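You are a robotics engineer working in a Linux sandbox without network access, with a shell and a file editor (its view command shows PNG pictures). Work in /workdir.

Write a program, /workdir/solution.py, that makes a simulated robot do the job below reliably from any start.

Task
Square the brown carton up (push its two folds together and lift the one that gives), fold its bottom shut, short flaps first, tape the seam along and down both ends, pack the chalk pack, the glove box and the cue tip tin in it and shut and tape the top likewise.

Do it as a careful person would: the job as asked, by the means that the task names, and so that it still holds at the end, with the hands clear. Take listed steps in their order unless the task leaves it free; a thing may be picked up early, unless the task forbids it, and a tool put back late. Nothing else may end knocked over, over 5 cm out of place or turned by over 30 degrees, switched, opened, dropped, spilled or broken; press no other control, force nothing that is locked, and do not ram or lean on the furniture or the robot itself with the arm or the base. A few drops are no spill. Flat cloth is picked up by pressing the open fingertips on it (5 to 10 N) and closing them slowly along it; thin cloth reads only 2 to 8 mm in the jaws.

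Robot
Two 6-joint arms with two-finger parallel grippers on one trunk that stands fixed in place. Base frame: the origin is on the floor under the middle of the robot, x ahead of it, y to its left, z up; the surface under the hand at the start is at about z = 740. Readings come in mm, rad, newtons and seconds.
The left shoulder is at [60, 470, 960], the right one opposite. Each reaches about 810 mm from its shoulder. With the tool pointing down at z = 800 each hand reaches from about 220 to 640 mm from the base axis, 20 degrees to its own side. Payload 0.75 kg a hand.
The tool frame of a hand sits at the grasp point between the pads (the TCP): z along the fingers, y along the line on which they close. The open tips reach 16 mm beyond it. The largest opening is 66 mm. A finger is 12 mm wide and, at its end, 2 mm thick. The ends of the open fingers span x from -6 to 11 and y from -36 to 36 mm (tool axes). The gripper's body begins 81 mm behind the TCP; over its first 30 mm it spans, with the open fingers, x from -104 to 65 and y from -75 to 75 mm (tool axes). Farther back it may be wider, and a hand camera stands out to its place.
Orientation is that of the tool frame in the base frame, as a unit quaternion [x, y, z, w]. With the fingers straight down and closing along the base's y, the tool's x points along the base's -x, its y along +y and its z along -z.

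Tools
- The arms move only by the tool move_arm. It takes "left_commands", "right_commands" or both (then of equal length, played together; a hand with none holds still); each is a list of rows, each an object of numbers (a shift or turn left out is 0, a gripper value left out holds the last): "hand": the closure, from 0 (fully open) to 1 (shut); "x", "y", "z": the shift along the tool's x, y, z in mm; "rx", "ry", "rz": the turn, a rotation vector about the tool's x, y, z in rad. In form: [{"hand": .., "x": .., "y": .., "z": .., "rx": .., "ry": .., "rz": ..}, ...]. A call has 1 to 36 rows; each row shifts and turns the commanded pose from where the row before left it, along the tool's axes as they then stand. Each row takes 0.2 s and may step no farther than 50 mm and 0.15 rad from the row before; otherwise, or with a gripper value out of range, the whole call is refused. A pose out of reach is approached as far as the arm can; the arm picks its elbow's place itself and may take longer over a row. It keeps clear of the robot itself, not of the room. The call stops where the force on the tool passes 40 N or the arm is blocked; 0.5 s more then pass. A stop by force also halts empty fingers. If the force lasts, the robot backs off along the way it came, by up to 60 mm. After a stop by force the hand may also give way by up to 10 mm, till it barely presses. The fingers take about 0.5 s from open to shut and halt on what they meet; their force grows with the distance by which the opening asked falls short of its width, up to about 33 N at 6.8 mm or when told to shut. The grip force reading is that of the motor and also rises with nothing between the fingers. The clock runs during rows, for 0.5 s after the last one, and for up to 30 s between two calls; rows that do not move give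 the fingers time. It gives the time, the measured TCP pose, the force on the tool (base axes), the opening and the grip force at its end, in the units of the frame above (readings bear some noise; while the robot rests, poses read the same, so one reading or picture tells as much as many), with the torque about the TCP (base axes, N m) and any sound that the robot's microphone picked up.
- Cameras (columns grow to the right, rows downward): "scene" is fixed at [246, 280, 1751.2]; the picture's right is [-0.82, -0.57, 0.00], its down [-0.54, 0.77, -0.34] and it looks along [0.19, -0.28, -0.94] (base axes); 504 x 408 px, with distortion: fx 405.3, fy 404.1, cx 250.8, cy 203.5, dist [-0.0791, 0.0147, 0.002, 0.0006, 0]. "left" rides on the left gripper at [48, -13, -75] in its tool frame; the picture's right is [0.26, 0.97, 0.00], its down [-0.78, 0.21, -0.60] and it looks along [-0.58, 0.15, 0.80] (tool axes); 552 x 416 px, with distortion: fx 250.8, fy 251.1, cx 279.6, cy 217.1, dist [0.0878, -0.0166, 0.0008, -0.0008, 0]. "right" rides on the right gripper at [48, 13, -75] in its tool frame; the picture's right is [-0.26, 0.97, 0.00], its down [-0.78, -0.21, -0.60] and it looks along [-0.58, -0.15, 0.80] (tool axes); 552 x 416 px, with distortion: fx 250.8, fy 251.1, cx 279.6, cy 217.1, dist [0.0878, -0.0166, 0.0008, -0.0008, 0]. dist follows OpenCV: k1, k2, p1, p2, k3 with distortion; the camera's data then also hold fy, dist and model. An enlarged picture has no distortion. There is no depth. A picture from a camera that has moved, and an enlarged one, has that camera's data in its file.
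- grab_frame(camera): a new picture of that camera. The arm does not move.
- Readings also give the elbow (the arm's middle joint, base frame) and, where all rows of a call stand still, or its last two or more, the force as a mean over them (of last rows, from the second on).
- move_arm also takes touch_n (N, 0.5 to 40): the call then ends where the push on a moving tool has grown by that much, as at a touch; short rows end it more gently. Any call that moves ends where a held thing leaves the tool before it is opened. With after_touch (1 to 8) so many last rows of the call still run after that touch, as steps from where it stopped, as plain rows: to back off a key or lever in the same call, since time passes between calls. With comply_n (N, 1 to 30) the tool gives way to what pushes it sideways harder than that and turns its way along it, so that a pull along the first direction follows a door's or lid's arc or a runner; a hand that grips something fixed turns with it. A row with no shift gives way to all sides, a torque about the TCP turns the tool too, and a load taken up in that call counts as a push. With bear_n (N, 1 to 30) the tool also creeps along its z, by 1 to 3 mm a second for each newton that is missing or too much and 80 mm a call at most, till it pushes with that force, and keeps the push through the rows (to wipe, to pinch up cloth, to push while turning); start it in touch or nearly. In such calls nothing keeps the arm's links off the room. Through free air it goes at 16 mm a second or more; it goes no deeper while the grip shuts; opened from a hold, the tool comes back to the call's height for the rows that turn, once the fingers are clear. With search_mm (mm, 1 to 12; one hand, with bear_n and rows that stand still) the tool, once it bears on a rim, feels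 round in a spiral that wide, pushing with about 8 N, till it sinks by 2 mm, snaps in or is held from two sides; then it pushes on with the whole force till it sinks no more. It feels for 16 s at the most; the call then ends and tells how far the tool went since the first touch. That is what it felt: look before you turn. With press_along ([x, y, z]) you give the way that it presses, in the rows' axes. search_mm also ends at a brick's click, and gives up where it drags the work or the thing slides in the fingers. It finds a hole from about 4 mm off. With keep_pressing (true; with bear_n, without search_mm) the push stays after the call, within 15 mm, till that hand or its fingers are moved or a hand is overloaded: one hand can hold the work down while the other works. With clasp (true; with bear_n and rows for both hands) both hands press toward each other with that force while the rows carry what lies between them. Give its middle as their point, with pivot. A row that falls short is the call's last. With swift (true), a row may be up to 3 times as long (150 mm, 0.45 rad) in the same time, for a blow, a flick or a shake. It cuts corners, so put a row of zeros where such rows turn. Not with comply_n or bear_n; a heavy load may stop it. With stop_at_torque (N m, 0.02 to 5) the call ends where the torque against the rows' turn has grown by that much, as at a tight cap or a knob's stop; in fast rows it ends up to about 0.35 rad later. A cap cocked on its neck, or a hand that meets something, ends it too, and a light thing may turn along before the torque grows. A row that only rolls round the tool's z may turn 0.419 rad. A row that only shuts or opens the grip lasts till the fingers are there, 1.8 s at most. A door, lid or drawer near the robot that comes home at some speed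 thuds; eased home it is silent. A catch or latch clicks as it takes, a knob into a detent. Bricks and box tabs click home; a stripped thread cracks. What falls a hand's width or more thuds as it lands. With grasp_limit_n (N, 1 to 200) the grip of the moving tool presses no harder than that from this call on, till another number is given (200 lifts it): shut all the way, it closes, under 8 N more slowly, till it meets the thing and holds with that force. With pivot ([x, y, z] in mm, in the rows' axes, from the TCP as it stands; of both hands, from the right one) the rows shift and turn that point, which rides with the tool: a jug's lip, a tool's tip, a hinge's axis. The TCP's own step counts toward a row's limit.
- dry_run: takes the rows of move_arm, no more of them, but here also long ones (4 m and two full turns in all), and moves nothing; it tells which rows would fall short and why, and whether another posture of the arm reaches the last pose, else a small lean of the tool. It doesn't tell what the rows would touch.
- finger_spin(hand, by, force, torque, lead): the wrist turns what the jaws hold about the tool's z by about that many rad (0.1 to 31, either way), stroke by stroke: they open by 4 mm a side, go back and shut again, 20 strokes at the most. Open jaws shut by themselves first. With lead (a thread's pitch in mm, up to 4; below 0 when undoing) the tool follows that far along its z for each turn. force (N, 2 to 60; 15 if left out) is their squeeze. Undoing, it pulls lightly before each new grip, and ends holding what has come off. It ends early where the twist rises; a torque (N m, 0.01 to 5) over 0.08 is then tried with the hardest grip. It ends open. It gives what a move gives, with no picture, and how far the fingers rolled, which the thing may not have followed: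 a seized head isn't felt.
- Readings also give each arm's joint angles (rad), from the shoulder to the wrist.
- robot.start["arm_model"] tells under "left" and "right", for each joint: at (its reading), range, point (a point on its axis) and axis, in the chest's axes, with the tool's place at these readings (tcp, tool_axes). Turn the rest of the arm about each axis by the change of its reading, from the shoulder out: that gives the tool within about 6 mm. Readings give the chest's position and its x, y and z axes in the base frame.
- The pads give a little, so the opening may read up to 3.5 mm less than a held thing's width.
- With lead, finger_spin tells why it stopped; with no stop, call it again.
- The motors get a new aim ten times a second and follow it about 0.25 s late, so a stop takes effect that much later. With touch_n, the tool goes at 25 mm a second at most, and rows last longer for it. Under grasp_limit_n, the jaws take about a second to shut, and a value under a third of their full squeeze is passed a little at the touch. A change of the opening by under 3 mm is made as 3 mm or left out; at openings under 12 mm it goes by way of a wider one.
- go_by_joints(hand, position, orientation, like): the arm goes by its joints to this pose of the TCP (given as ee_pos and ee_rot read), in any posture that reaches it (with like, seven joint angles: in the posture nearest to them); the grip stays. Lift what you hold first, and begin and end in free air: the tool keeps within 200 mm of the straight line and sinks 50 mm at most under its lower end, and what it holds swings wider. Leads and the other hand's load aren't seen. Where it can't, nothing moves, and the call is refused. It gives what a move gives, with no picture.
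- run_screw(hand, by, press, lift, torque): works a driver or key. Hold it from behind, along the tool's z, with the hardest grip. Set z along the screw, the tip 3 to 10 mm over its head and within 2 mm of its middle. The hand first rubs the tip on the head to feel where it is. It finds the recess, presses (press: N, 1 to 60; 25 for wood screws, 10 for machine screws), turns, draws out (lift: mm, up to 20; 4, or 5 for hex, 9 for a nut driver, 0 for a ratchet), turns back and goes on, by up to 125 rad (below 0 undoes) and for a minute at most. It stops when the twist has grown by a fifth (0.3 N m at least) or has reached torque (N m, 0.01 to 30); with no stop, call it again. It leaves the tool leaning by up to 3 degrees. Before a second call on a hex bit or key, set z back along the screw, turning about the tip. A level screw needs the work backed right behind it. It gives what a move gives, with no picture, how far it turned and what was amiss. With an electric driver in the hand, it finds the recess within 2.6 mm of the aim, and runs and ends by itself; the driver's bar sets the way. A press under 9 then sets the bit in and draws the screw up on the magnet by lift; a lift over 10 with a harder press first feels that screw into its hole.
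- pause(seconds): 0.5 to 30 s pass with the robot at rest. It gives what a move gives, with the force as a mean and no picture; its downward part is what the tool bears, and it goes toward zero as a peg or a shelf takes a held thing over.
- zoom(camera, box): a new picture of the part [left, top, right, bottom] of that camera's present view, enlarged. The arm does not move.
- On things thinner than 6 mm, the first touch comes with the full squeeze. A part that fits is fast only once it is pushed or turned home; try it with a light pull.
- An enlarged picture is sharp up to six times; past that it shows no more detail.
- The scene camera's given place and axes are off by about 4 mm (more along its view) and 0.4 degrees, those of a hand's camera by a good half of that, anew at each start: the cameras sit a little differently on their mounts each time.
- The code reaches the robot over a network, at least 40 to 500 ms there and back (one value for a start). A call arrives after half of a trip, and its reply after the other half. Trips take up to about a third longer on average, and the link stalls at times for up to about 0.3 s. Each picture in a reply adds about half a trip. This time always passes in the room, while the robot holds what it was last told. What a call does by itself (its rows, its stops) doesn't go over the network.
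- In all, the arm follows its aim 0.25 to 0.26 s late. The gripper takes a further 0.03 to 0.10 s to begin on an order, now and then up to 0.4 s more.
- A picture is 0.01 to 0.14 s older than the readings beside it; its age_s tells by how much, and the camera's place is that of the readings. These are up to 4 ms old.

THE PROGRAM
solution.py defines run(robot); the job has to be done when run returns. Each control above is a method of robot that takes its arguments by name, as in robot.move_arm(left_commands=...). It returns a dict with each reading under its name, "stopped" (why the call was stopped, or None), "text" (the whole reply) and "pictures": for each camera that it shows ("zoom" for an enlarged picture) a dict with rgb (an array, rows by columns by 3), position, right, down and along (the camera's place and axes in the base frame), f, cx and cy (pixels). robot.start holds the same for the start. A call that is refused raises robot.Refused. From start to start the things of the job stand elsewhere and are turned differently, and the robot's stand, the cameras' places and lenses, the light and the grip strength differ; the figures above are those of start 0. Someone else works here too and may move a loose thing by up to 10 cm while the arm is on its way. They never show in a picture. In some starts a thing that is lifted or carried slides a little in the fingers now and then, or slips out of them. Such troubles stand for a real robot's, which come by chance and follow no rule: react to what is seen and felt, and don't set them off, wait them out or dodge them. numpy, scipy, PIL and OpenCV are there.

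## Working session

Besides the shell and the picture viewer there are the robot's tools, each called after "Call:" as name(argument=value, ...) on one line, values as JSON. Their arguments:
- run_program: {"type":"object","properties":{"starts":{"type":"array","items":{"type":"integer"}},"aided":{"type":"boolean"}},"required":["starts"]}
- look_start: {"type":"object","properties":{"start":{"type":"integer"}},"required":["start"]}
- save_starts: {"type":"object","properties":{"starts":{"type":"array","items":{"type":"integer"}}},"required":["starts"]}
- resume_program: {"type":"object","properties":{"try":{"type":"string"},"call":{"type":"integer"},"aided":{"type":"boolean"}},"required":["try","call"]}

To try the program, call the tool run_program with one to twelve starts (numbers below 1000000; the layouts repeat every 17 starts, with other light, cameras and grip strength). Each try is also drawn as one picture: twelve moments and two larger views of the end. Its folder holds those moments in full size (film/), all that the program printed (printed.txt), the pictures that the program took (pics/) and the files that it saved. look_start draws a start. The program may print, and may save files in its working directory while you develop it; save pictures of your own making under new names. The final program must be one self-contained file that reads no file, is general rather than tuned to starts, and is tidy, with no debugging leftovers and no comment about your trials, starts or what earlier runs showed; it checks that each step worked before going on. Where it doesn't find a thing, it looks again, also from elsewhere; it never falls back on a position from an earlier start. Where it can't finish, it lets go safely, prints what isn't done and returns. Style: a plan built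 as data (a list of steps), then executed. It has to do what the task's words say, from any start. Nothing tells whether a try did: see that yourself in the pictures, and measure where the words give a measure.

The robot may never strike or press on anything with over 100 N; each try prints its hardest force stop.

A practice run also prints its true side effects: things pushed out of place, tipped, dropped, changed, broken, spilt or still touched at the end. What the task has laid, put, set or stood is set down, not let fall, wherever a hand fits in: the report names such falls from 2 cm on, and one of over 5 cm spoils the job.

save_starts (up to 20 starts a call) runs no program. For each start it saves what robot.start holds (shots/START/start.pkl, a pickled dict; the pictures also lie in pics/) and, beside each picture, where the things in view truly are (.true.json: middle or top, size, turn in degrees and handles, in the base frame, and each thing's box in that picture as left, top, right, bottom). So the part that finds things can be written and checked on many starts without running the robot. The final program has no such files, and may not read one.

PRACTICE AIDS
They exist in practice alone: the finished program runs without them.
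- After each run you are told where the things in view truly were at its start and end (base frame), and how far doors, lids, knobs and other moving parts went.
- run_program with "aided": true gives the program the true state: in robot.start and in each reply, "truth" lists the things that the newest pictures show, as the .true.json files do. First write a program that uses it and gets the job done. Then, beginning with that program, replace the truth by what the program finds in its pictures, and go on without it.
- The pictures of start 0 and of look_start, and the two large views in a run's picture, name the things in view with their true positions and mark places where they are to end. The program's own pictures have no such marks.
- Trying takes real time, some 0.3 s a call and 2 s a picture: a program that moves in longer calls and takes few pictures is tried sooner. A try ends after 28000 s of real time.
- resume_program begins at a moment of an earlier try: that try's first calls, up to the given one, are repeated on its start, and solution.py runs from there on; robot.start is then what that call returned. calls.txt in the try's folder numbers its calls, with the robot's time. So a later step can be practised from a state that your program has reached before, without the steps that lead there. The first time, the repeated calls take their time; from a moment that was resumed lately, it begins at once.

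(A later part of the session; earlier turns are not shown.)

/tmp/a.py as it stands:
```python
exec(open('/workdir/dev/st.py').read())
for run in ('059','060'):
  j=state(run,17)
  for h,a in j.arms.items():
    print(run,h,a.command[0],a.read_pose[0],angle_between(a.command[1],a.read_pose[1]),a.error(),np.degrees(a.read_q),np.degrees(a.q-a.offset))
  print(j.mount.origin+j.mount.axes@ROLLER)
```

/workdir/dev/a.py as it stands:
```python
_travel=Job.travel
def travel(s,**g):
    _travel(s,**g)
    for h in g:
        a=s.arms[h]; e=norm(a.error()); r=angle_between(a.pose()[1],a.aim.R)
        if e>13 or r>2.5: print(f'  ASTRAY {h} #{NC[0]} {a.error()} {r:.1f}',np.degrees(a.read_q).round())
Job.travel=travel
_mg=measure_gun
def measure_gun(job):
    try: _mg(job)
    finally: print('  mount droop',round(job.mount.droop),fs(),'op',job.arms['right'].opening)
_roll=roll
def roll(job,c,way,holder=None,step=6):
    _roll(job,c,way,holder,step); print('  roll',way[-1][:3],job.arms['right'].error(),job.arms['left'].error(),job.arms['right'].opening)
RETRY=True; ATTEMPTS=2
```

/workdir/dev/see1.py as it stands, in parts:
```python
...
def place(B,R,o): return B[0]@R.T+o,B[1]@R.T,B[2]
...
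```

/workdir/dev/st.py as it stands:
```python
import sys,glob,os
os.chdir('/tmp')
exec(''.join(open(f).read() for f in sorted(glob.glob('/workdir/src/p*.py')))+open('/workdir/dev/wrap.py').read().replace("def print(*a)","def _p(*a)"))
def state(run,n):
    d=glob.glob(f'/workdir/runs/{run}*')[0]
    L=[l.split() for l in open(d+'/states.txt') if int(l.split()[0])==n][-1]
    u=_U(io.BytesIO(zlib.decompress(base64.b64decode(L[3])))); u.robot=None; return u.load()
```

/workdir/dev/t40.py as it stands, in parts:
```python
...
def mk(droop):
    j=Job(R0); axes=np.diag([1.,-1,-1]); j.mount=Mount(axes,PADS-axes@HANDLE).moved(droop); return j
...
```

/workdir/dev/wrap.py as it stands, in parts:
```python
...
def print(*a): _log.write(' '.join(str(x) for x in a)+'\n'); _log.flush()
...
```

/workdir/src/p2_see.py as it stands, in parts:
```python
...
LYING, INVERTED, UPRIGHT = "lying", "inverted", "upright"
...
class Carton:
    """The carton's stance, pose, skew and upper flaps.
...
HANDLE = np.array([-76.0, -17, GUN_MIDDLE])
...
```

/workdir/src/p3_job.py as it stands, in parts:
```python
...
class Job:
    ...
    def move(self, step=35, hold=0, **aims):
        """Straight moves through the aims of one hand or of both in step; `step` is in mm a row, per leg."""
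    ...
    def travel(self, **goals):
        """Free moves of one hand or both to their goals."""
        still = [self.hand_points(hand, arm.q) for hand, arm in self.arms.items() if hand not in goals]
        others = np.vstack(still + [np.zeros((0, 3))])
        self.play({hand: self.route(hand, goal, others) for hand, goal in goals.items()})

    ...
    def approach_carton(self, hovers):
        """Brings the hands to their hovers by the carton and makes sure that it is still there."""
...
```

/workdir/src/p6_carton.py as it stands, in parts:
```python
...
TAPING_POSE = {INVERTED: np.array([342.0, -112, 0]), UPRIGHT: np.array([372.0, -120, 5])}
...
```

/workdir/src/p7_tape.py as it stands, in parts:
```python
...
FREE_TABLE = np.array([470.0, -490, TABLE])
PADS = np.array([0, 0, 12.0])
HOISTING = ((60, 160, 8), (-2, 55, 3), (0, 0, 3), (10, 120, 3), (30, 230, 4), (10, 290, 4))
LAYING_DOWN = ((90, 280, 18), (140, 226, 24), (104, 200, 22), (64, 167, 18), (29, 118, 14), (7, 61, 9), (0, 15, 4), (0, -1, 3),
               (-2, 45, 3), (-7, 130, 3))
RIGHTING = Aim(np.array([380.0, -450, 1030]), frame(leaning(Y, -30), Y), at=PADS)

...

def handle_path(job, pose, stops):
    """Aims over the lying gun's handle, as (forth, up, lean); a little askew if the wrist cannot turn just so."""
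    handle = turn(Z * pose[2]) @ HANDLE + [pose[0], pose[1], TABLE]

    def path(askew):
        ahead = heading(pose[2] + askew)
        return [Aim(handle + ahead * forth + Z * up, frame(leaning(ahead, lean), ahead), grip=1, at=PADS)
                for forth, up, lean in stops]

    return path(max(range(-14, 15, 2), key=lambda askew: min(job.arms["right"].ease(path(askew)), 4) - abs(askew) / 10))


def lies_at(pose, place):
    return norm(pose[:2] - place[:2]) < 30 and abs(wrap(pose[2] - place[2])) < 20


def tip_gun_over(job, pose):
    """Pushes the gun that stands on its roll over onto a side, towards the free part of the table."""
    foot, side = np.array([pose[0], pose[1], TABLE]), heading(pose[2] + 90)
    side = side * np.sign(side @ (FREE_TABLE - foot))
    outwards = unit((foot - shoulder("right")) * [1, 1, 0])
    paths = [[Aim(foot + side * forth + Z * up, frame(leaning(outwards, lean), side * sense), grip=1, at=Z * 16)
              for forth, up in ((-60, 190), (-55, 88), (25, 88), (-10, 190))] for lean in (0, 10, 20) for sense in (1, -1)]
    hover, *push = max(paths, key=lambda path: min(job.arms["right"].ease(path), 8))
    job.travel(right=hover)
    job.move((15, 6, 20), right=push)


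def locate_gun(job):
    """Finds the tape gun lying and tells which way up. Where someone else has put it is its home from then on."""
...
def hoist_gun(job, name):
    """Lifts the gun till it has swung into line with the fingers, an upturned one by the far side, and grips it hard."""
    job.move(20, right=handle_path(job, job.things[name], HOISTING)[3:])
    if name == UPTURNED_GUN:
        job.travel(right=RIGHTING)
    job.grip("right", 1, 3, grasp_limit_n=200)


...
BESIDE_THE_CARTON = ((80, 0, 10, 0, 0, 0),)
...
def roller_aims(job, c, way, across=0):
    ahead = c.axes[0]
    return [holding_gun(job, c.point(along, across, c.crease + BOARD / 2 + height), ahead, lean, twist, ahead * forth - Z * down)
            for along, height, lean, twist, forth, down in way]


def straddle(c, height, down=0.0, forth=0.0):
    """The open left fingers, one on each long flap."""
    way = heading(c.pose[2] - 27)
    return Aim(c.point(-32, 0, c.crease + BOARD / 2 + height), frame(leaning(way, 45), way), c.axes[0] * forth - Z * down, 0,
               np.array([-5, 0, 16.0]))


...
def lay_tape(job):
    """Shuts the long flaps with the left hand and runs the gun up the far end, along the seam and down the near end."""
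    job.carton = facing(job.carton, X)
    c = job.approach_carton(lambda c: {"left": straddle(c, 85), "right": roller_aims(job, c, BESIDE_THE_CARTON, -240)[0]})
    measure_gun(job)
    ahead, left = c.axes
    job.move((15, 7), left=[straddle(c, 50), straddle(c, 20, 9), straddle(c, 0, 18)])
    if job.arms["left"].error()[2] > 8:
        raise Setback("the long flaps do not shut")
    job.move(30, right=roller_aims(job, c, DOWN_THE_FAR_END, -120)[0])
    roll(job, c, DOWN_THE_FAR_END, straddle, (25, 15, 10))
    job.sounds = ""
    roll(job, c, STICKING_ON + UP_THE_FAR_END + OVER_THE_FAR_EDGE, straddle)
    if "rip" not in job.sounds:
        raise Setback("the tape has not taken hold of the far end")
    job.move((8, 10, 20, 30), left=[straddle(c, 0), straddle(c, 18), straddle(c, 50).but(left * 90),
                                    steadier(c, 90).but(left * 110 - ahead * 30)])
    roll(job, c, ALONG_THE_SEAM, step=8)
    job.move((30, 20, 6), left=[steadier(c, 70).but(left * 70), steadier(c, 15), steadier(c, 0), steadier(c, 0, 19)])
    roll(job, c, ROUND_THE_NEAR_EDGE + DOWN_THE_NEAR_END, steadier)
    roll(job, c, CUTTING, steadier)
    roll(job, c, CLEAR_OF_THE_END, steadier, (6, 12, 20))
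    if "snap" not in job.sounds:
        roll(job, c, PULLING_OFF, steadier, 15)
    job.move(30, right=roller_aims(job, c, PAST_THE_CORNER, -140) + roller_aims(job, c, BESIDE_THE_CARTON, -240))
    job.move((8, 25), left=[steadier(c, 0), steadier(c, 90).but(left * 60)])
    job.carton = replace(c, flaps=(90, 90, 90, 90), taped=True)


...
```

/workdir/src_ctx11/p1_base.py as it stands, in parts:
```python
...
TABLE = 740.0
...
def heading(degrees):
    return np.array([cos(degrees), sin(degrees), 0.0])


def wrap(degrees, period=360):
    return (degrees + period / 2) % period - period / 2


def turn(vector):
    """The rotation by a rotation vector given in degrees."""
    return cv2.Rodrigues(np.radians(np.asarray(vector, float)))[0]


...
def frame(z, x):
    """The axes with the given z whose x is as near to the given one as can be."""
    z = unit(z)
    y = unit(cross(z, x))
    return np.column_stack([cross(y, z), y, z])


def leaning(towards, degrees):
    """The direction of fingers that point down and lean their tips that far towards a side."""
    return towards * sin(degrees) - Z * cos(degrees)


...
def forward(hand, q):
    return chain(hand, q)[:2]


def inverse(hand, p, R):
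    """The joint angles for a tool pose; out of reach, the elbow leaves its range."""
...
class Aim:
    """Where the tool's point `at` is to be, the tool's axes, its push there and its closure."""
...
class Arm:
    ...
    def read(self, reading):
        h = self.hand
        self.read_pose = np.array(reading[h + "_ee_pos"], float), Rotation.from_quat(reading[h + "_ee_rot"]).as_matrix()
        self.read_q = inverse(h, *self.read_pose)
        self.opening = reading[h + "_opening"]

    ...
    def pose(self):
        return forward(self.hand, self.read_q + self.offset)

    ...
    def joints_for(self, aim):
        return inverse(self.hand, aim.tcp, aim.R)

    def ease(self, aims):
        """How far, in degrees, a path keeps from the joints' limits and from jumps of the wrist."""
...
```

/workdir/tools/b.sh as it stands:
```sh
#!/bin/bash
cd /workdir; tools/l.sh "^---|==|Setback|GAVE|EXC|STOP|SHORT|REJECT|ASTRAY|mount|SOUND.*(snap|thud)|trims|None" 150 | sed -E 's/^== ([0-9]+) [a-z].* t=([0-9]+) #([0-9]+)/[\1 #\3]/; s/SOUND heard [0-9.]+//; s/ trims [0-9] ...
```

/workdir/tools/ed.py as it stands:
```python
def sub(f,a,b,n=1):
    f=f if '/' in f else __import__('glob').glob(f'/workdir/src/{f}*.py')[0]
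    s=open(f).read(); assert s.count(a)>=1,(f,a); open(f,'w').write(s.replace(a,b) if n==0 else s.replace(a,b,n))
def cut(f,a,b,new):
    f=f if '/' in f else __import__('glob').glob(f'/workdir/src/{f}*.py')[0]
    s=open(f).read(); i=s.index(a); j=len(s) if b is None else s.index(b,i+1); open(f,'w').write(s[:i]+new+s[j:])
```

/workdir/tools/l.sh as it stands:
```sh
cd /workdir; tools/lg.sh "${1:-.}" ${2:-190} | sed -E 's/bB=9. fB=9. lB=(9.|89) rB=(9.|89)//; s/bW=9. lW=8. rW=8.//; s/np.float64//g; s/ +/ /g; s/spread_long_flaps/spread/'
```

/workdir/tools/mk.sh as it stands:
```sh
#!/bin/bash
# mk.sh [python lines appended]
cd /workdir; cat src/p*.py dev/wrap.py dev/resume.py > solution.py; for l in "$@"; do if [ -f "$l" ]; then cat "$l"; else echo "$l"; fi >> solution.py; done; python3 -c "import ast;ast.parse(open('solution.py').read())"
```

```bash
cd /workdir; python3 - <<'E'
exec(open('tools/ed.py').read())
cut('p7','def handle_path(job, pose, stops):','def lies_at','''def handle_path(job, pose, stops):
    """Aims over the lying gun's handle, as (forth, up, lean).

    The wrist's stop lies about in line with the gun, so they may be a little askew, best to the side on which it tapes.
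    """
    arm, handle = job.arms["right"], turn(Z * pose[2]) @ HANDLE + [pose[0], pose[1], TABLE]

    def path(askew):
        ahead = heading(pose[2] + askew)
        return [Aim(handle + ahead * forth + Z * up, frame(leaning(ahead, lean), ahead), grip=1, at=PADS)
                for forth, up, lean in stops]

    def merit(askew):
        aims = path(askew)
        return min(arm.ease(aims), 3) - abs(askew) / 10 + 2 * (arm.joints_for(aims[0])[5] < 0)

    return path(max(range(-16, 17, 2), key=merit))


def wind_wrist(job, goal):
    """Makes a long turn of the wrist, if the goal needs one, with the gun hanging low over the free table."""
    rolls = job.arms["right"].q[5], job.arms["right"].joints_for(goal)[5]
    if abs(rolls[1] - rolls[0]) > 2.6:
        q = inverse("right", FREE_TABLE + [65, 0, 275], frame(-Z, Y))
        for q[5] in rolls:
            job.travel(right=Aim(*forward("right", q)))


''')
sub('p7','''        for q[5] in rolls:
            job.travel(right=Aim(*forward("right", q)))''','''        for roll_angle in rolls:
            job.travel(right=Aim(*forward("right", np.append(q[:5], roll_angle))))''')
sub('p7','frame(leaning(Y, -30), Y), at=PADS)','frame(leaning(Y, 30), -Y), at=PADS)')
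sub('p7','RIGHTING = Aim(np.array([380.0, -450, 1030])','RIGHTING = Aim(np.array([480.0, -450, 1010])')
sub('p7','''        job.travel(right=RIGHTING)''','''        wind_wrist(job, RIGHTING)
        job.travel(right=RIGHTING)''')
sub('p7','''        job.travel(right=hover)
    job.move(15, right=arc if''','''        wind_wrist(job, hover)
        job.travel(right=hover)
    job.move(15, right=arc if''')
sub('p7','''    c = job.approach_carton(lambda c: {"left": straddle(c, 85)''','''    wind_wrist(job, roller_aims(job, job.carton, BESIDE_THE_CARTON, -240)[0])
    c = job.approach_carton(lambda c: {"left": straddle(c, 85)''')
sub('p7','((-60, 190), (-55, 88), (25, 88), (-10, 190))]','((-60, 190), (-55, 66), (0, 99), (32, 108), (-10, 190))]')
sub('p7','job.move((15, 6, 20), right=push)','job.move((15, 6, 6, 20), right=push)')
sub('p7','abs(wrap(pose[2] - place[2])) < 20','abs(wrap(pose[2] - place[2])) < 22')
E
cat > dev/t58.py <<'E'
exec(open('/workdir/dev/t40.py').read().split("if __name__")[0])
j=mk(75); arm=j.arms['right']
G={0:(444,-497,14),1:(423,-438,-12),2:(584,-486,27),3:(434,-463,5),4:(483,-450,1),5:(500,-472,26),6:(484,-463,5),7:(435,-427,1),9:(520,-360,0),10:(450,-455,19),11:(449,-411,-9),12:(453,-510,-3),14:(546,-500,-10),16:(537,-455,-11)}
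for k,g in G.items():
    print(k,g,end=' ')
    for S in (HOISTING,LAYING_DOWN):
        a=handle_path(j,np.array(g,float),S); print('askew',round(wrap(np.degrees(np.arctan2(a[0].R[1,0],a[0].R[0,0]))-g[2])),'ease',round(arm.ease(a),1),'q6',round(np.degrees(arm.joints_for(a[0])[5])),end=' | ')
    print()
print(np.degrees(arm.joints_for(RIGHTING)),np.degrees(inverse("right", FREE_TABLE + [65, 0, 275], frame(-Z, Y))),np.degrees(arm.joints_for(roller_aims(j,Carton(INVERTED,TAPING_POSE[INVERTED]),BESIDE_THE_CARTON,-240)[0])))
E
python3 dev/t58.py
```

```text
0 (444, -497, 14) askew 0 ease 19.4 q6 155 | askew 0 ease 19.8 q6 155 | 
1 (423, -438, -12) askew 0 ease 12.6 q6 -162 | askew 0 ease 12.9 q6 -162 | 
2 (584, -486, 27) askew 0 ease 28.6 q6 146 | askew 0 ease 27.9 q6 147 | 
3 (434, -463, 5) askew -16 ease 2.6 q6 -172 | askew -16 ease 2.7 q6 -172 | 
4 (483, -450, 1) askew -10 ease 4.0 q6 -171 | askew -10 ease 4.2 q6 -171 | 
5 (500, -472, 26) askew 0 ease 27.7 q6 147 | askew 0 ease 27.9 q6 147 | 
6 (484, -463, 5) askew -16 ease 3.1 q6 -172 | askew -16 ease 3.2 q6 -172 | 
7 (435, -427, 1) askew -6 ease 4.4 q6 -171 | askew -6 ease 4.6 q6 -170 | 
9 (520, -360, 0) askew 0 ease 8.3 q6 -167 | askew 0 ease 8.3 q6 -167 | 
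10 (450, -455, 19) askew 0 ease 17.9 q6 157 | askew 0 ease 18.3 q6 157 | 
11 (449, -411, -9) askew 0 ease 13.3 q6 -162 | askew 0 ease 13.6 q6 -161 | 
12 (453, -510, -3) askew -16 ease 4.2 q6 -171 | askew -16 ease 4.4 q6 -171 | 
14 (546, -500, -10) askew -4 ease 4.1 q6 -171 | askew -4 ease 4.1 q6 -171 | 
16 (537, -455, -11) askew 0 ease 7.5 q6 -167 | askew 0 ease 7.6 q6 -167 | 
[ -12.   14.   84.   29.   89. -104.] [-2. 24. 65.  0. 91. 88.] [ 11.  -4.  79.  13.  92. -78.]
```

```bash
cd /workdir; sed -i 's/return norm(pose\[:2\] - place\[:2\]) < 30 and/return norm(pose[:2] - place[:2]) < 35 and/' src/p7_tape.py; tools/mk.sh dev/a.py "ATTEMPTS=3"
```

```text
(no output)
```

Call:
run_program(starts=[9,11,10,14,20,23,29,18], aided=true)

```text
start 9: the program ran to its end; ended at 892 s after 509 calls; force stops 0; side effects: none; picture: runs/085_start9/film.png
truly, at the start (base frame, mm): brown carton middle [419.0, -29.0, 742.0], turned -76.0 degrees; chalk pack middle [553.0, 288.0, 753.0], turned -11.0 degrees; brown carton inside top [376.0, -40.0, 818.0], turned -76.0 degrees; glove box middle [359.0, 341.0, 756.0], turned 113.0 degrees; cue tip tin middle [397.0, 142.0, 752.0], turned -5.0 degrees; brown carton left bottom flap middle [328.0, -16.0, 748.0], turned to 0.0 degrees (shut 90.0, open 0.0); brown carton front bottom flap middle [333.0, -51.0, 742.0], turned to 0.0 degrees (shut 90.0, open 0.0); brown carton back bottom flap middle [370.0, -196.0, 751.0], turned to 0.0 degrees (shut 90.0, open 0.0); brown carton left wall middle [410.0, 5.0, 748.0], turned to 2.0 degrees (shut 90.0, open 0.0); brown carton back wall middle [456.0, -174.0, 751.0], turned to 178.0 degrees (shut 90.0, open 0.0); brown carton left top flap middle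 [493.0, 26.0, 748.0], turned to 0.0 degrees (shut 90.0, open 0.0); brown carton front top flap middle [505.0, -7.0, 742.0], turned to 0.0 degrees (shut 90.0, open 0.0); brown carton back top flap middle [542.0, -153.0, 751.0], turned to 0.0 degrees (shut 90.0, open 0.0)
truly, at the end (base frame, mm): brown carton middle [362.0, -35.0, 792.0], turned 5.0 degrees; brown carton back top flap middle [379.0, -149.0, 843.0], turned to 90.2 degrees (shut 90.0, open 0.0); brown carton left top flap middle [298.0, -116.0, 839.0], turned to 89.9 degrees (shut 90.0, open 0.0); brown carton front top flap middle [365.0, -73.0, 843.0], turned to 90.2 degrees (shut 90.0, open 0.0); brown carton back wall middle [382.0, -187.0, 792.0], turned to 92.6 degrees (shut 90.0, open 0.0); brown carton right top flap middle [445.0, -106.0, 839.0], turned to 89.9 degrees (shut 90.0, open 0.0); brown carton left wall middle [260.0, -122.0, 792.0], turned to 87.4 degrees (shut 90.0, open 0.0); brown carton right wall middle [483.0, -101.0, 792.0], turned to 87.4 degrees (shut 90.0, open 0.0)
truly, parts that move: brown carton left bottom flap turns from 90 (shut) to 0 (open) degrees: 0 at the start, 0 to 150.6 on the way, 89.7 at the end; brown carton front bottom flap turns from 90 (shut) to 0 (open) degrees: 0 at the start, -1.2 to 90.3 on the way, 90 at the end; brown carton back bottom flap turns from 90 (shut) to 0 (open) degrees: 0 at the start, 0 to 90.4 on the way, 90 at the end; brown carton left wall turns from 90 (shut) to 0 (open) degrees: 2 at the start, 2 to 135 on the way, 87.4 at the end; brown carton back wall turns from 90 (shut) to 0 (open) degrees: 178 at the start, 45 to 178 on the way, 92.6 at the end; brown carton left top flap turns from 90 (shut) to 0 (open) degrees: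 0 at the start, 0 to 150.2 on the way, 89.9 at the end; brown carton front top flap turns from 90 (shut) to 0 (open) degrees: 0 at the start, -51.5 to 90.3 on the way, 90.2 at the end; brown carton back top flap turns from 90 (shut) to 0 (open) degrees: 0 at the start, -53.9 to 90.3 on the way, 90.2 at the end

start 11: the program ran to its end; ended at 870 s after 487 calls; force stops 0; side effects: none; picture: runs/085_start11/film.png
truly, at the start (base frame, mm): brown carton middle [427.0, -50.0, 742.0], turned -80.0 degrees; chalk pack middle [603.0, 145.0, 753.0], turned 176.0 degrees; brown carton inside top [383.0, -57.0, 818.0], turned -80.0 degrees; glove box middle [424.0, 163.0, 756.0], turned -155.0 degrees; cue tip tin middle [281.0, 214.0, 752.0], turned 167.0 degrees; brown carton back bottom flap middle [364.0, -212.0, 751.0], turned to 0.0 degrees (shut 90.0, open 0.0); brown carton front bottom flap middle [339.0, -64.0, 742.0], turned to 0.0 degrees (shut 90.0, open 0.0); brown carton left bottom flap middle [337.0, -29.0, 748.0], turned to 0.0 degrees (shut 90.0, open 0.0); brown carton left wall middle [421.0, -15.0, 748.0], turned to 2.0 degrees (shut 90.0, open 0.0); brown carton right bottom flap middle [374.0, -246.0, 744.0], turned to -0.0 degrees (shut 90.0, open 0.0); brown carton back wall middle [452.0, -198.0, 751.0], turned to 178.0 degrees (shut 90.0, open 0.0); brown carton right wall middle [458.0, -232.0, 744.0], turned to 2.0 degrees (shut 90.0, open 0.0); brown carton left top flap middle [505.0, -1.0, 748.0], turned to 0.0 degrees (shut 90.0, open 0.0); brown carton back top flap middle [539.0, -183.0, 751.0], turned to 0.0 degrees (shut 90.0, open 0.0); brown carton front top flap middle [515.0, -35.0, 742.0],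 turned to 0.0 degrees (shut 90.0, open 0.0); red tape gun middle [449.0, -411.0, 769.0], turned -9.0 degrees
truly, at the end (base frame, mm): brown carton middle [359.0, -39.0, 792.0], turned 5.0 degrees; brown carton back top flap middle [376.0, -153.0, 843.0], turned to 90.2 degrees (shut 90.0, open 0.0); brown carton left top flap middle [295.0, -120.0, 839.0], turned to 90.0 degrees (shut 90.0, open 0.0); brown carton front top flap middle [362.0, -77.0, 843.0], turned to 90.3 degrees (shut 90.0, open 0.0); brown carton back wall middle [379.0, -191.0, 792.0], turned to 92.6 degrees (shut 90.0, open 0.0); brown carton right top flap middle [442.0, -110.0, 839.0], turned to 90.1 degrees (shut 90.0, open 0.0); brown carton left wall middle [258.0, -125.0, 792.0], turned to 87.4 degrees (shut 90.0, open 0.0); brown carton back bottom flap middle [376.0, -153.0, 742.0], turned to 90.0 degrees (shut 90.0, open 0.0); brown carton right wall middle [480.0, -105.0, 792.0], turned to 87.4 degrees (shut 90.0, open 0.0)
truly, parts that move: brown carton back bottom flap turns from 90 (shut) to 0 (open) degrees: 0 at the start, -1.5 to 90.3 on the way, 90 at the end; brown carton front bottom flap turns from 90 (shut) to 0 (open) degrees: 0 at the start, -2 to 90.3 on the way, 90 at the end; brown carton left bottom flap turns from 90 (shut) to 0 (open) degrees: 0 at the start, 0 to 150 on the way, 89.7 at the end; brown carton left wall turns from 90 (shut) to 0 (open) degrees: 2 at the start, 2 to 135 on the way, 87.4 at the end; brown carton right bottom flap turns from 90 (shut) to 0 (open) degrees: -0 at the start, -0 to 149.9 on the way, 89.7 at the end; brown carton back wall turns from 90 (shut) to 0 (open) degrees: 178 at the start, 45 to 178 on the way, 92.6 at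 the end; brown carton right wall turns from 90 (shut) to 0 (open) degrees: 2 at the start, 2 to 135 on the way, 87.4 at the end; brown carton left top flap turns from 90 (shut) to 0 (open) degrees: 0 at the start, 0 to 150.7 on the way, 90 at the end

start 10: the program ran to its end; ended at 925 s after 461 calls; force stops 0; side effects: none; picture: runs/085_start10/film.png
truly, at the start (base frame, mm): chalk pack middle [542.0, 228.0, 753.0], turned -133.0 degrees; brown carton inside top [287.0, -62.0, 818.0], turned -79.0 degrees; glove box middle [420.0, 133.0, 756.0], turned 118.0 degrees; cue tip tin middle [294.0, 215.0, 752.0], turned -159.0 degrees; brown carton back wall middle [360.0, -200.0, 751.0], turned to 178.0 degrees (shut 90.0, open 0.0); brown carton back bottom flap middle [273.0, -217.0, 751.0], turned to 0.0 degrees (shut 90.0, open 0.0); brown carton left wall middle [323.0, -18.0, 748.0], turned to 2.0 degrees (shut 90.0, open 0.0); brown carton front bottom flap middle [243.0, -70.0, 742.0], turned to 0.0 degrees (shut 90.0, open 0.0); brown carton back top flap middle [447.0, -182.0, 751.0], turned to 0.0 degrees (shut 90.0, open 0.0); brown carton left bottom flap middle [240.0, -35.0, 748.0], turned to 0.0 degrees (shut 90.0, open 0.0); brown carton front top flap middle [417.0, -35.0, 742.0], turned to 0.0 degrees (shut 90.0, open 0.0); brown carton left top flap middle [407.0, -2.0, 748.0], turned to 0.0 degrees (shut 90.0, open 0.0); red tape gun middle [450.0, -455.0, 769.0], turned 19.0 degrees
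truly, at the end (base frame, mm): brown carton middle [372.0, -37.0, 792.0], turned 5.0 degrees; brown carton back top flap middle [388.0, -151.0, 843.0], turned to 90.2 degrees (shut 90.0, open 0.0); brown carton left top flap middle [308.0, -118.0, 839.0], turned to 89.9 degrees (shut 90.0, open 0.0); brown carton front top flap middle [375.0, -75.0, 843.0], turned to 90.2 degrees (shut 90.0, open 0.0); brown carton back wall middle [391.0, -189.0, 792.0], turned to 92.6 degrees (shut 90.0, open 0.0); brown carton right top flap middle [455.0, -109.0, 839.0], turned to 89.9 degrees (shut 90.0, open 0.0); brown carton left wall middle [270.0, -123.0, 792.0], turned to 87.4 degrees (shut 90.0, open 0.0); brown carton right wall middle [493.0, -104.0, 792.0], turned to 87.4 degrees (shut 90.0, open 0.0)
truly, parts that move: brown carton back wall turns from 90 (shut) to 0 (open) degrees: 178 at the start, 45.2 to 178 on the way, 92.6 at the end; brown carton back bottom flap turns from 90 (shut) to 0 (open) degrees: 0 at the start, 0 to 90.4 on the way, 90 at the end; brown carton left wall turns from 90 (shut) to 0 (open) degrees: 2 at the start, 2 to 134.8 on the way, 87.4 at the end; brown carton front bottom flap turns from 90 (shut) to 0 (open) degrees: 0 at the start, -1.4 to 90.3 on the way, 90 at the end; brown carton back top flap turns from 90 (shut) to 0 (open) degrees: 0 at the start, -46.6 to 90.3 on the way, 90.2 at the end; brown carton left bottom flap turns from 90 (shut) to 0 (open) degrees: 0 at the start, 0 to 150.9 on the way, 89.7 at the end; brown carton front top flap turns from 90 (shut) to 0 (open) degrees: 0 at the start, -49.2 to 90.3 on the way, 90.2 at the end; brown carton left top flap turns from 90 (shut) to 0 (open) degrees: 0 at the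 start, -0.4 to 150.5 on the way, 89.9 at the end

start 14: the program ran to its end; ended at 790 s after 461 calls; force stops 0; side effects: none; picture: runs/085_start14/film.png
truly, at the start (base frame, mm): brown carton middle [351.0, -79.0, 742.0], turned -67.0 degrees; chalk pack middle [354.0, 232.0, 753.0], turned -168.0 degrees; brown carton inside top [310.0, -96.0, 818.0], turned -67.0 degrees; glove box middle [481.0, 130.0, 756.0], turned 114.0 degrees; cue tip tin middle [527.0, -5.0, 752.0], turned 6.0 degrees; brown carton front bottom flap middle [269.0, -113.0, 742.0], turned to 0.0 degrees (shut 90.0, open 0.0); brown carton left bottom flap middle [260.0, -79.0, 748.0], turned to 0.0 degrees (shut 90.0, open 0.0); brown carton left wall middle [338.0, -47.0, 748.0], turned to 2.0 degrees (shut 90.0, open 0.0); brown carton back wall middle [409.0, -218.0, 751.0], turned to 178.0 degrees (shut 90.0, open 0.0); brown carton back bottom flap middle [327.0, -252.0, 751.0], turned to 0.0 degrees (shut 90.0, open 0.0); brown carton left top flap middle [416.0, -14.0, 748.0], turned to 0.0 degrees (shut 90.0, open 0.0); brown carton front top flap middle [434.0, -45.0, 742.0], turned to 0.0 degrees (shut 90.0, open 0.0); brown carton right bottom flap middle [344.0, -283.0, 744.0], turned to -0.0 degrees (shut 90.0, open 0.0); brown carton right wall middle [423.0, -250.0, 744.0], turned to 2.0 degrees (shut 90.0, open 0.0); brown carton back top flap middle [491.0, -184.0, 751.0], turned to 0.0 degrees (shut 90.0, open 0.0); brown carton right top flap middle [501.0, -218.0, 744.0], turned to -0.0 degrees (shut 90.0, open 0.0)
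truly, at the end (base frame, mm): brown carton middle [369.0, -35.0, 792.0], turned 6.0 degrees; brown carton back top flap middle [387.0, -149.0, 843.0], turned to 90.2 degrees (shut 90.0, open 0.0); brown carton left top flap middle [307.0, -118.0, 839.0], turned to 90.0 degrees (shut 90.0, open 0.0); brown carton front top flap middle [373.0, -73.0, 843.0], turned to 90.3 degrees (shut 90.0, open 0.0); brown carton back wall middle [392.0, -187.0, 792.0], turned to 92.5 degrees (shut 90.0, open 0.0); brown carton right top flap middle [454.0, -104.0, 839.0], turned to 90.2 degrees (shut 90.0, open 0.0); brown carton left wall middle [269.0, -123.0, 792.0], turned to 87.5 degrees (shut 90.0, open 0.0); brown carton back bottom flap middle [387.0, -149.0, 742.0], turned to 90.0 degrees (shut 90.0, open 0.0); brown carton right wall middle [491.0, -99.0, 792.0], turned to 87.5 degrees (shut 90.0, open 0.0)
truly, parts that move: brown carton front bottom flap turns from 90 (shut) to 0 (open) degrees: 0 at the start, -1.8 to 90.3 on the way, 90 at the end; brown carton left bottom flap turns from 90 (shut) to 0 (open) degrees: 0 at the start, 0 to 149.7 on the way, 89.7 at the end; brown carton left wall turns from 90 (shut) to 0 (open) degrees: 2 at the start, 2 to 135 on the way, 87.5 at the end; brown carton back wall turns from 90 (shut) to 0 (open) degrees: 178 at the start, 45 to 178 on the way, 92.5 at the end; brown carton back bottom flap turns from 90 (shut) to 0 (open) degrees: 0 at the start, -2.2 to 90.3 on the way, 90 at the end; brown carton left top flap turns from 90 (shut) to 0 (open) degrees: 0 at the start, 0 to 150.2 on the way, 90 at the end; brown carton front top flap turns from 90 (shut) to 0 (open) degrees: 0 at the start, -47 to 90.3 on the way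, 90.3 at the end; brown carton right bottom flap turns from 90 (shut) to 0 (open) degrees: -0 at the start, -0 to 149.9 on the way, 89.7 at the end

start 20: the program ran to its end; ended at 820 s after 470 calls; force stops 0; side effects: none; picture: runs/085_start20/film.png
truly, at the start (base frame, mm): brown carton middle [405.0, -55.0, 742.0], turned -90.0 degrees; chalk pack middle [589.0, 180.0, 753.0], turned 60.0 degrees; brown carton inside top [360.0, -55.0, 818.0], turned -90.0 degrees; glove box middle [482.0, 286.0, 756.0], turned -53.0 degrees; cue tip tin middle [297.0, 103.0, 752.0], turned 47.0 degrees; brown carton back bottom flap middle [316.0, -205.0, 751.0], turned to 0.0 degrees (shut 90.0, open 0.0); brown carton front bottom flap middle [316.0, -55.0, 742.0], turned to 0.0 degrees (shut 90.0, open 0.0); brown carton left bottom flap middle [320.0, -20.0, 748.0], turned to 0.0 degrees (shut 90.0, open 0.0); brown carton back wall middle [405.0, -205.0, 751.0], turned to 178.0 degrees (shut 90.0, open 0.0); brown carton left wall middle [405.0, -20.0, 748.0], turned to 2.0 degrees (shut 90.0, open 0.0); brown carton back top flap middle [494.0, -205.0, 751.0], turned to 0.0 degrees (shut 90.0, open 0.0); brown carton front top flap middle [494.0, -55.0, 742.0], turned to 0.0 degrees (shut 90.0, open 0.0); brown carton left top flap middle [490.0, -20.0, 748.0], turned to 0.0 degrees (shut 90.0, open 0.0); red tape gun middle [434.0, -463.0, 769.0], turned 5.0 degrees
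truly, at the end (base frame, mm): brown carton middle [384.0, -194.0, 792.0], turned -173.0 degrees; brown carton front top flap middle [380.0, -156.0, 843.0], turned to 90.3 degrees (shut 90.0, open 0.0); brown carton right top flap middle [299.0, -125.0, 839.0], turned to 90.0 degrees (shut 90.0, open 0.0); brown carton back top flap middle [365.0, -80.0, 843.0], turned to 90.3 degrees (shut 90.0, open 0.0); brown carton left top flap middle [446.0, -111.0, 839.0], turned to 90.2 degrees (shut 90.0, open 0.0); brown carton right wall middle [261.0, -131.0, 792.0], turned to 87.6 degrees (shut 90.0, open 0.0); brown carton back wall middle [360.0, -42.0, 792.0], turned to 92.4 degrees (shut 90.0, open 0.0); brown carton left wall middle [483.0, -105.0, 792.0], turned to 87.6 degrees (shut 90.0, open 0.0)
truly, parts that move: brown carton back bottom flap turns from 90 (shut) to 0 (open) degrees: 0 at the start, 0 to 90.3 on the way, 90 at the end; brown carton front bottom flap turns from 90 (shut) to 0 (open) degrees: 0 at the start, -1.8 to 90.3 on the way, 90 at the end; brown carton left bottom flap turns from 90 (shut) to 0 (open) degrees: 0 at the start, 0 to 150.5 on the way, 89.7 at the end; brown carton back wall turns from 90 (shut) to 0 (open) degrees: 178 at the start, 45 to 178 on the way, 92.4 at the end; brown carton left wall turns from 90 (shut) to 0 (open) degrees: 2 at the start, 2 to 135 on the way, 87.6 at the end; brown carton back top flap turns from 90 (shut) to 0 (open) degrees: 0 at the start, -46.3 to 90.3 on the way, 90.3 at the end; brown carton front top flap turns from 90 (shut) to 0 (open) degrees: 0 at the start, -48.7 to 90.3 on the way, 90.3 at the end; brown carton left top flap turns from 90 (shut) to 0 (open) degrees: 0 at the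 start, 0 to 152 on the way, 90.2 at the end

start 23: the program ran to its end; ended at 167 s after 119 calls; force stops 0; side effects: none; picture: runs/085_start23/film.png
truly, at the start (base frame, mm): brown carton middle [455.0, -55.0, 742.0], turned -90.0 degrees; chalk pack middle [668.0, 146.0, 753.0], turned 9.0 degrees; brown carton inside top [410.0, -55.0, 818.0], turned -90.0 degrees; glove box middle [440.0, 253.0, 756.0], turned 138.0 degrees; cue tip tin middle [547.0, 111.0, 752.0], turned -84.0 degrees; brown carton back bottom flap middle [366.0, -205.0, 751.0], turned to 0.0 degrees (shut 90.0, open 0.0); brown carton front bottom flap middle [366.0, -55.0, 742.0], turned to 0.0 degrees (shut 90.0, open 0.0); brown carton left bottom flap middle [370.0, -20.0, 748.0], turned to 0.0 degrees (shut 90.0, open 0.0); brown carton back wall middle [455.0, -205.0, 751.0], turned to 178.0 degrees (shut 90.0, open 0.0); brown carton left wall middle [455.0, -20.0, 748.0], turned to 2.0 degrees (shut 90.0, open 0.0); brown carton back top flap middle [544.0, -205.0, 751.0], turned to 0.0 degrees (shut 90.0, open 0.0); brown carton front top flap middle [544.0, -55.0, 742.0], turned to 0.0 degrees (shut 90.0, open 0.0); brown carton left top flap middle [540.0, -20.0, 748.0], turned to 0.0 degrees (shut 90.0, open 0.0); red tape gun middle [484.0, -463.0, 769.0], turned 5.0 degrees
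truly, at the end (base frame, mm): brown carton middle [455.0, -55.0, 742.0], turned -90.0 degrees; chalk pack middle [733.0, 120.0, 753.0], turned 8.0 degrees; brown carton inside top [410.0, -55.0, 818.0], turned -90.0 degrees; glove box middle [440.0, 253.0, 756.0], turned 138.0 degrees; cue tip tin middle [525.0, 309.0, 752.0], turned -69.0 degrees; red tape gun middle [484.0, -463.0, 769.0], turned 5.0 degrees; brown carton right bottom flap middle [370.0, -240.0, 744.0], turned to -0.0 degrees (shut 90.0, open 0.0); brown carton back bottom flap middle [366.0, -205.0, 751.0], turned to 0.0 degrees (shut 90.0, open 0.0); brown carton right wall middle [455.0, -240.0, 744.0], turned to 2.0 degrees (shut 90.0, open 0.0); brown carton left bottom flap middle [370.0, -20.0, 748.0], turned to 0.0 degrees (shut 90.0, open 0.0); brown carton back wall middle [455.0, -205.0, 751.0], turned to 178.0 degrees (shut 90.0, open 0.0); brown carton left wall middle [455.0, -20.0, 748.0], turned to 2.0 degrees (shut 90.0, open 0.0)
truly, parts that move: brown carton back bottom flap turns from 90 (shut) to 0 (open) degrees: 0 at the start, 0 to 0 on the way, 0 at the end; brown carton front bottom flap turns from 90 (shut) to 0 (open) degrees: 0 at the start, 0 to 0 on the way, 0 at the end; brown carton left bottom flap turns from 90 (shut) to 0 (open) degrees: 0 at the start, 0 to 0 on the way, 0 at the end; brown carton back wall turns from 90 (shut) to 0 (open) degrees: 178 at the start, 178 to 178 on the way, 178 at the end; brown carton left wall turns from 90 (shut) to 0 (open) degrees: 2 at the start, 2 to 2 on the way, 2 at the end; brown carton back top flap turns from 90 (shut) to 0 (open) degrees: 0 at the start, 0 to 0 on the way, 0 at the end; brown carton front top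 flap turns from 90 (shut) to 0 (open) degrees: 0 at the start, 0 to 0 on the way, 0 at the end; brown carton left top flap turns from 90 (shut) to 0 (open) degrees: 0 at the start, 0 to 0 on the way, 0 at the end

start 29: the program ran to its end; ended at 946 s after 450 calls; force stops 0; side effects: none; picture: runs/085_start29/film.png
truly, at the start (base frame, mm): brown carton middle [465.0, -129.0, 742.0], turned -101.0 degrees; chalk pack middle [553.0, 269.0, 753.0], turned -41.0 degrees; brown carton inside top [422.0, -120.0, 818.0], turned -101.0 degrees; glove box middle [413.0, 80.0, 756.0], turned -8.0 degrees; cue tip tin middle [390.0, 192.0, 752.0], turned -8.0 degrees; brown carton left bottom flap middle [389.0, -78.0, 748.0], turned to 0.0 degrees (shut 90.0, open 0.0); brown carton front bottom flap middle [378.0, -112.0, 742.0], turned to 0.0 degrees (shut 90.0, open 0.0); brown carton back bottom flap middle [348.0, -259.0, 751.0], turned to 0.0 degrees (shut 90.0, open 0.0); brown carton left wall middle [472.0, -95.0, 748.0], turned to 2.0 degrees (shut 90.0, open 0.0); brown carton right bottom flap middle [345.0, -294.0, 744.0], turned to -0.0 degrees (shut 90.0, open 0.0); brown carton back wall middle [436.0, -276.0, 751.0], turned to 178.0 degrees (shut 90.0, open 0.0); brown carton left top flap middle [555.0, -112.0, 748.0], turned to 0.0 degrees (shut 90.0, open 0.0); brown carton front top flap middle [552.0, -147.0, 742.0], turned to 0.0 degrees (shut 90.0, open 0.0); brown carton back top flap middle [523.0, -294.0, 751.0], turned to 0.0 degrees (shut 90.0, open 0.0)
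truly, at the end (base frame, mm): brown carton middle [356.0, -38.0, 792.0], turned 6.0 degrees; brown carton back top flap middle [375.0, -152.0, 843.0], turned to 90.2 degrees (shut 90.0, open 0.0); brown carton left top flap middle [294.0, -121.0, 839.0], turned to 90.0 degrees (shut 90.0, open 0.0); brown carton front top flap middle [360.0, -76.0, 843.0], turned to 90.3 degrees (shut 90.0, open 0.0); brown carton back wall middle [379.0, -190.0, 792.0], turned to 92.6 degrees (shut 90.0, open 0.0); brown carton right top flap middle [441.0, -108.0, 839.0], turned to 90.3 degrees (shut 90.0, open 0.0); brown carton left wall middle [257.0, -127.0, 792.0], turned to 87.4 degrees (shut 90.0, open 0.0); brown carton right wall middle [479.0, -102.0, 792.0], turned to 87.4 degrees (shut 90.0, open 0.0)
truly, parts that move: brown carton left bottom flap turns from 90 (shut) to 0 (open) degrees: 0 at the start, 0 to 150.1 on the way, 89.7 at the end; brown carton front bottom flap turns from 90 (shut) to 0 (open) degrees: 0 at the start, -1.8 to 90.3 on the way, 90 at the end; brown carton back bottom flap turns from 90 (shut) to 0 (open) degrees: 0 at the start, 0 to 90.3 on the way, 90 at the end; brown carton left wall turns from 90 (shut) to 0 (open) degrees: 2 at the start, 2 to 135 on the way, 87.4 at the end; brown carton right bottom flap turns from 90 (shut) to 0 (open) degrees: -0 at the start, -0 to 150.1 on the way, 89.7 at the end; brown carton back wall turns from 90 (shut) to 0 (open) degrees: 178 at the start, 45 to 178 on the way, 92.6 at the end; brown carton left top flap turns from 90 (shut) to 0 (open) degrees: 0 at the start, -0.8 to 150.9 on the way, 90 at the end; brown carton front top flap turns from 90 (shut) to 0 (open) degrees: 0 at the start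, -45.3 to 90.3 on the way, 90.3 at the end

start 18: the program ran to its end; ended at 731 s after 436 calls; force stops 0; side effects: none; picture: runs/085_start18/film.png
truly, at the start (base frame, mm): brown carton middle [384.0, -36.0, 742.0], turned -93.0 degrees; chalk pack middle [556.0, 270.0, 753.0], turned -160.0 degrees; brown carton inside top [340.0, -34.0, 818.0], turned -93.0 degrees; glove box middle [427.0, 231.0, 756.0], turned -108.0 degrees; cue tip tin middle [412.0, 334.0, 752.0], turned -95.0 degrees; brown carton left wall middle [386.0, -1.0, 748.0], turned to 2.0 degrees (shut 90.0, open 0.0); brown carton front bottom flap middle [296.0, -32.0, 742.0], turned to 0.0 degrees (shut 90.0, open 0.0); brown carton left bottom flap middle [301.0, 3.0, 748.0], turned to 0.0 degrees (shut 90.0, open 0.0); brown carton back wall middle [378.0, -186.0, 751.0], turned to 178.0 degrees (shut 90.0, open 0.0); brown carton back bottom flap middle [289.0, -182.0, 751.0], turned to 0.0 degrees (shut 90.0, open 0.0); brown carton left top flap middle [471.0, -5.0, 748.0], turned to 0.0 degrees (shut 90.0, open 0.0); brown carton front top flap middle [473.0, -40.0, 742.0], turned to 0.0 degrees (shut 90.0, open 0.0); brown carton back top flap middle [467.0, -190.0, 751.0], turned to 0.0 degrees (shut 90.0, open 0.0)
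truly, at the end (base frame, mm): brown carton middle [364.0, -34.0, 792.0], turned 6.0 degrees; brown carton back top flap middle [382.0, -148.0, 843.0], turned to 90.2 degrees (shut 90.0, open 0.0); brown carton left top flap middle [302.0, -117.0, 839.0], turned to 90.0 degrees (shut 90.0, open 0.0); brown carton front top flap middle [368.0, -72.0, 843.0], turned to 90.3 degrees (shut 90.0, open 0.0); brown carton back wall middle [386.0, -186.0, 792.0], turned to 92.3 degrees (shut 90.0, open 0.0); brown carton right top flap middle [448.0, -104.0, 839.0], turned to 90.3 degrees (shut 90.0, open 0.0); brown carton left wall middle [264.0, -122.0, 792.0], turned to 87.7 degrees (shut 90.0, open 0.0); brown carton right wall middle [486.0, -98.0, 792.0], turned to 87.7 degrees (shut 90.0, open 0.0)
truly, parts that move: brown carton left wall turns from 90 (shut) to 0 (open) degrees: 2 at the start, 2 to 135 on the way, 87.7 at the end; brown carton front bottom flap turns from 90 (shut) to 0 (open) degrees: 0 at the start, -1.8 to 90.3 on the way, 90 at the end; brown carton left bottom flap turns from 90 (shut) to 0 (open) degrees: 0 at the start, 0 to 150.5 on the way, 89.7 at the end; brown carton back wall turns from 90 (shut) to 0 (open) degrees: 178 at the start, 45 to 178 on the way, 92.3 at the end; brown carton back bottom flap turns from 90 (shut) to 0 (open) degrees: 0 at the start, 0 to 90.4 on the way, 90 at the end; brown carton left top flap turns from 90 (shut) to 0 (open) degrees: 0 at the start, 0 to 150.8 on the way, 90 at the end; brown carton front top flap turns from 90 (shut) to 0 (open) degrees: 0 at the start, -50.3 to 90.3 on the way, 90.3 at the end; brown carton back top flap turns from 90 (shut) to 0 (open) degrees: 0 at the start, -49.7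 to 90.3 on the way, 90.2 at the end
```

```bash
cd /workdir; tools/b.sh | cut -c1-420
```

```text
21:34:43 
--- runs/085_start10 [0 #0] 
carton #4 [335.9 -50.3 11.7 2 0 0 0 0 ] n230 s0.98 d3.1 err None bW=178 res 0.23 [1 #81] [2 #103] [3 #125] [4 #139] [5 #153] [6 #180] mount droop 76 n25 s0.76 d1.6 op 21.8 snap [7 #214] [8 #224] [9 #240] [10 #258] [11 #272] [12 #296] [13 #325] [14 #350] [15 #378] [16 #405] mount droop 77 n15 s0.88 d1.5 op 21.8 snap [17 #439] [18 #449] [19 #457] [20 #460] == end t=925 #461 
--- runs/085_start11 [0 #0] res 0.20 [1 #81] [2 #137] [3 #159] [4 #173] [5 #187] [6 #214] mount droop 76 n21 s0.68 d1.5 op 21.6 snap [7 #246] [8 #254] [9 #270] [10 #288] [11 #302] [12 #326] [13 #355] [14 #380] [15 #408] [16 #435] mount droop 75 n10 s0.62 d3.7 op 21.6 snap [17 #467] [18 #475] [19 #483] [20 #486] == end t=869 #487 
--- runs/085_start14 [0 #0] res 0.31 [1 #81] [2 #119] [3 #141] [4 #155] [5 #169] [6 #196] mount droop 80 n29 s0.78 d1.4 op 22.0 snap [7 #228] [8 #236] [9 #244] [10 #262] [11 #276] [12 #300] [13 #329] [14 #354] [15 #382] [16 #409] mount droop 65 n22 s0.63 d1.6 op 22.0 snap [17 #441] [18 #449] [19 #457] [20 #460] == end t=790 #461 
--- runs/085_start18 [0 #0] res 0.22 [1 #80] [2 #86] [3 #108] [4 #122] [5 #136] [6 #163] mount droop 82 n40 s0.89 d0.9 op 21.8 snap [7 #195] [8 #203] [9 #219] [10 #237] [11 #251] [12 #275] [13 #304] [14 #329] [15 #357] [16 #384] mount droop 81 n46 s0.90 d0.8 op 21.8 snap [17 #416] [18 #424] [19 #432] [20 #435] == end t=730 #436 
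--- runs/085_start20 [0 #0] res 0.22 [1 #82] [2 #112] [3 #134] [4 #148] [5 #162] [6 #189] mount droop 76 n11 s0.73 d2.8 op 21.6 snap [7 #223] [8 #233] [9 #249] [10 #267] [11 #281] [12 #305] [13 #335] [14 #360] [15 #388] [16 #415] mount droop 73 n19 s0.90 d1.5 op 21.6 snap [17 #447] [18 #458] [19 #466] [20 #469] == end t=820 #470 
--- runs/085_start23 [0 #0] res 0.26 [1 #80] 
Setback while trying to clear the work area: out of reach: chalk pack 
Setback while trying to clear the work area: out of reach: chalk pack 
Setback while trying to clear the work area: out of reach: chalk pack GAVE UP 
--- runs/085_start29 [0 #0] res 0.19 [1 #81] [2 #103] 
carton #111 [504 -136.1 -11 2 0 0 0 0 ] n54 s0.83 d9.8 REJECT err [39 -7.1 0 ] bW=178 lW=2 rW=2 [3 #130] [4 #144] [5 #158] [6 #185] mount droop 79 n8 s1.00 d3.0 op 21.8 snap [7 #217] [8 #225] [9 #233] [10 #251] [11 #265] [12 #289] [13 #318] [14 #343] [15 #371] [16 #398] mount droop 74 n16 s0.89 d3.0 op 21.8 snap [17 #430] [18 #438] [19 #446] [20 #449] == end t=946 #450 
--- runs/085_start9 [0 #0] res 0.17 [1 #81] glove box #84 None n0 s0.00 d10.0 err None [359 341 756] [2 #135] [3 #157] [4 #171] [5 #185] [6 #212] mount droop 82 n28 s0.80 d0.9 op 21.6 snap [7 #244] [8 #252] [9 #268] [10 #286] [11 #300] glove box #306 None n0 s0.00 d10.0 err None [359 341 756] [12 #327] glove box #334 None n0 s0.00 d10.0 err None [359 341 756] [13 #359] [14 #384] [15 #412] [16 #439] mount droop 81 n28
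```

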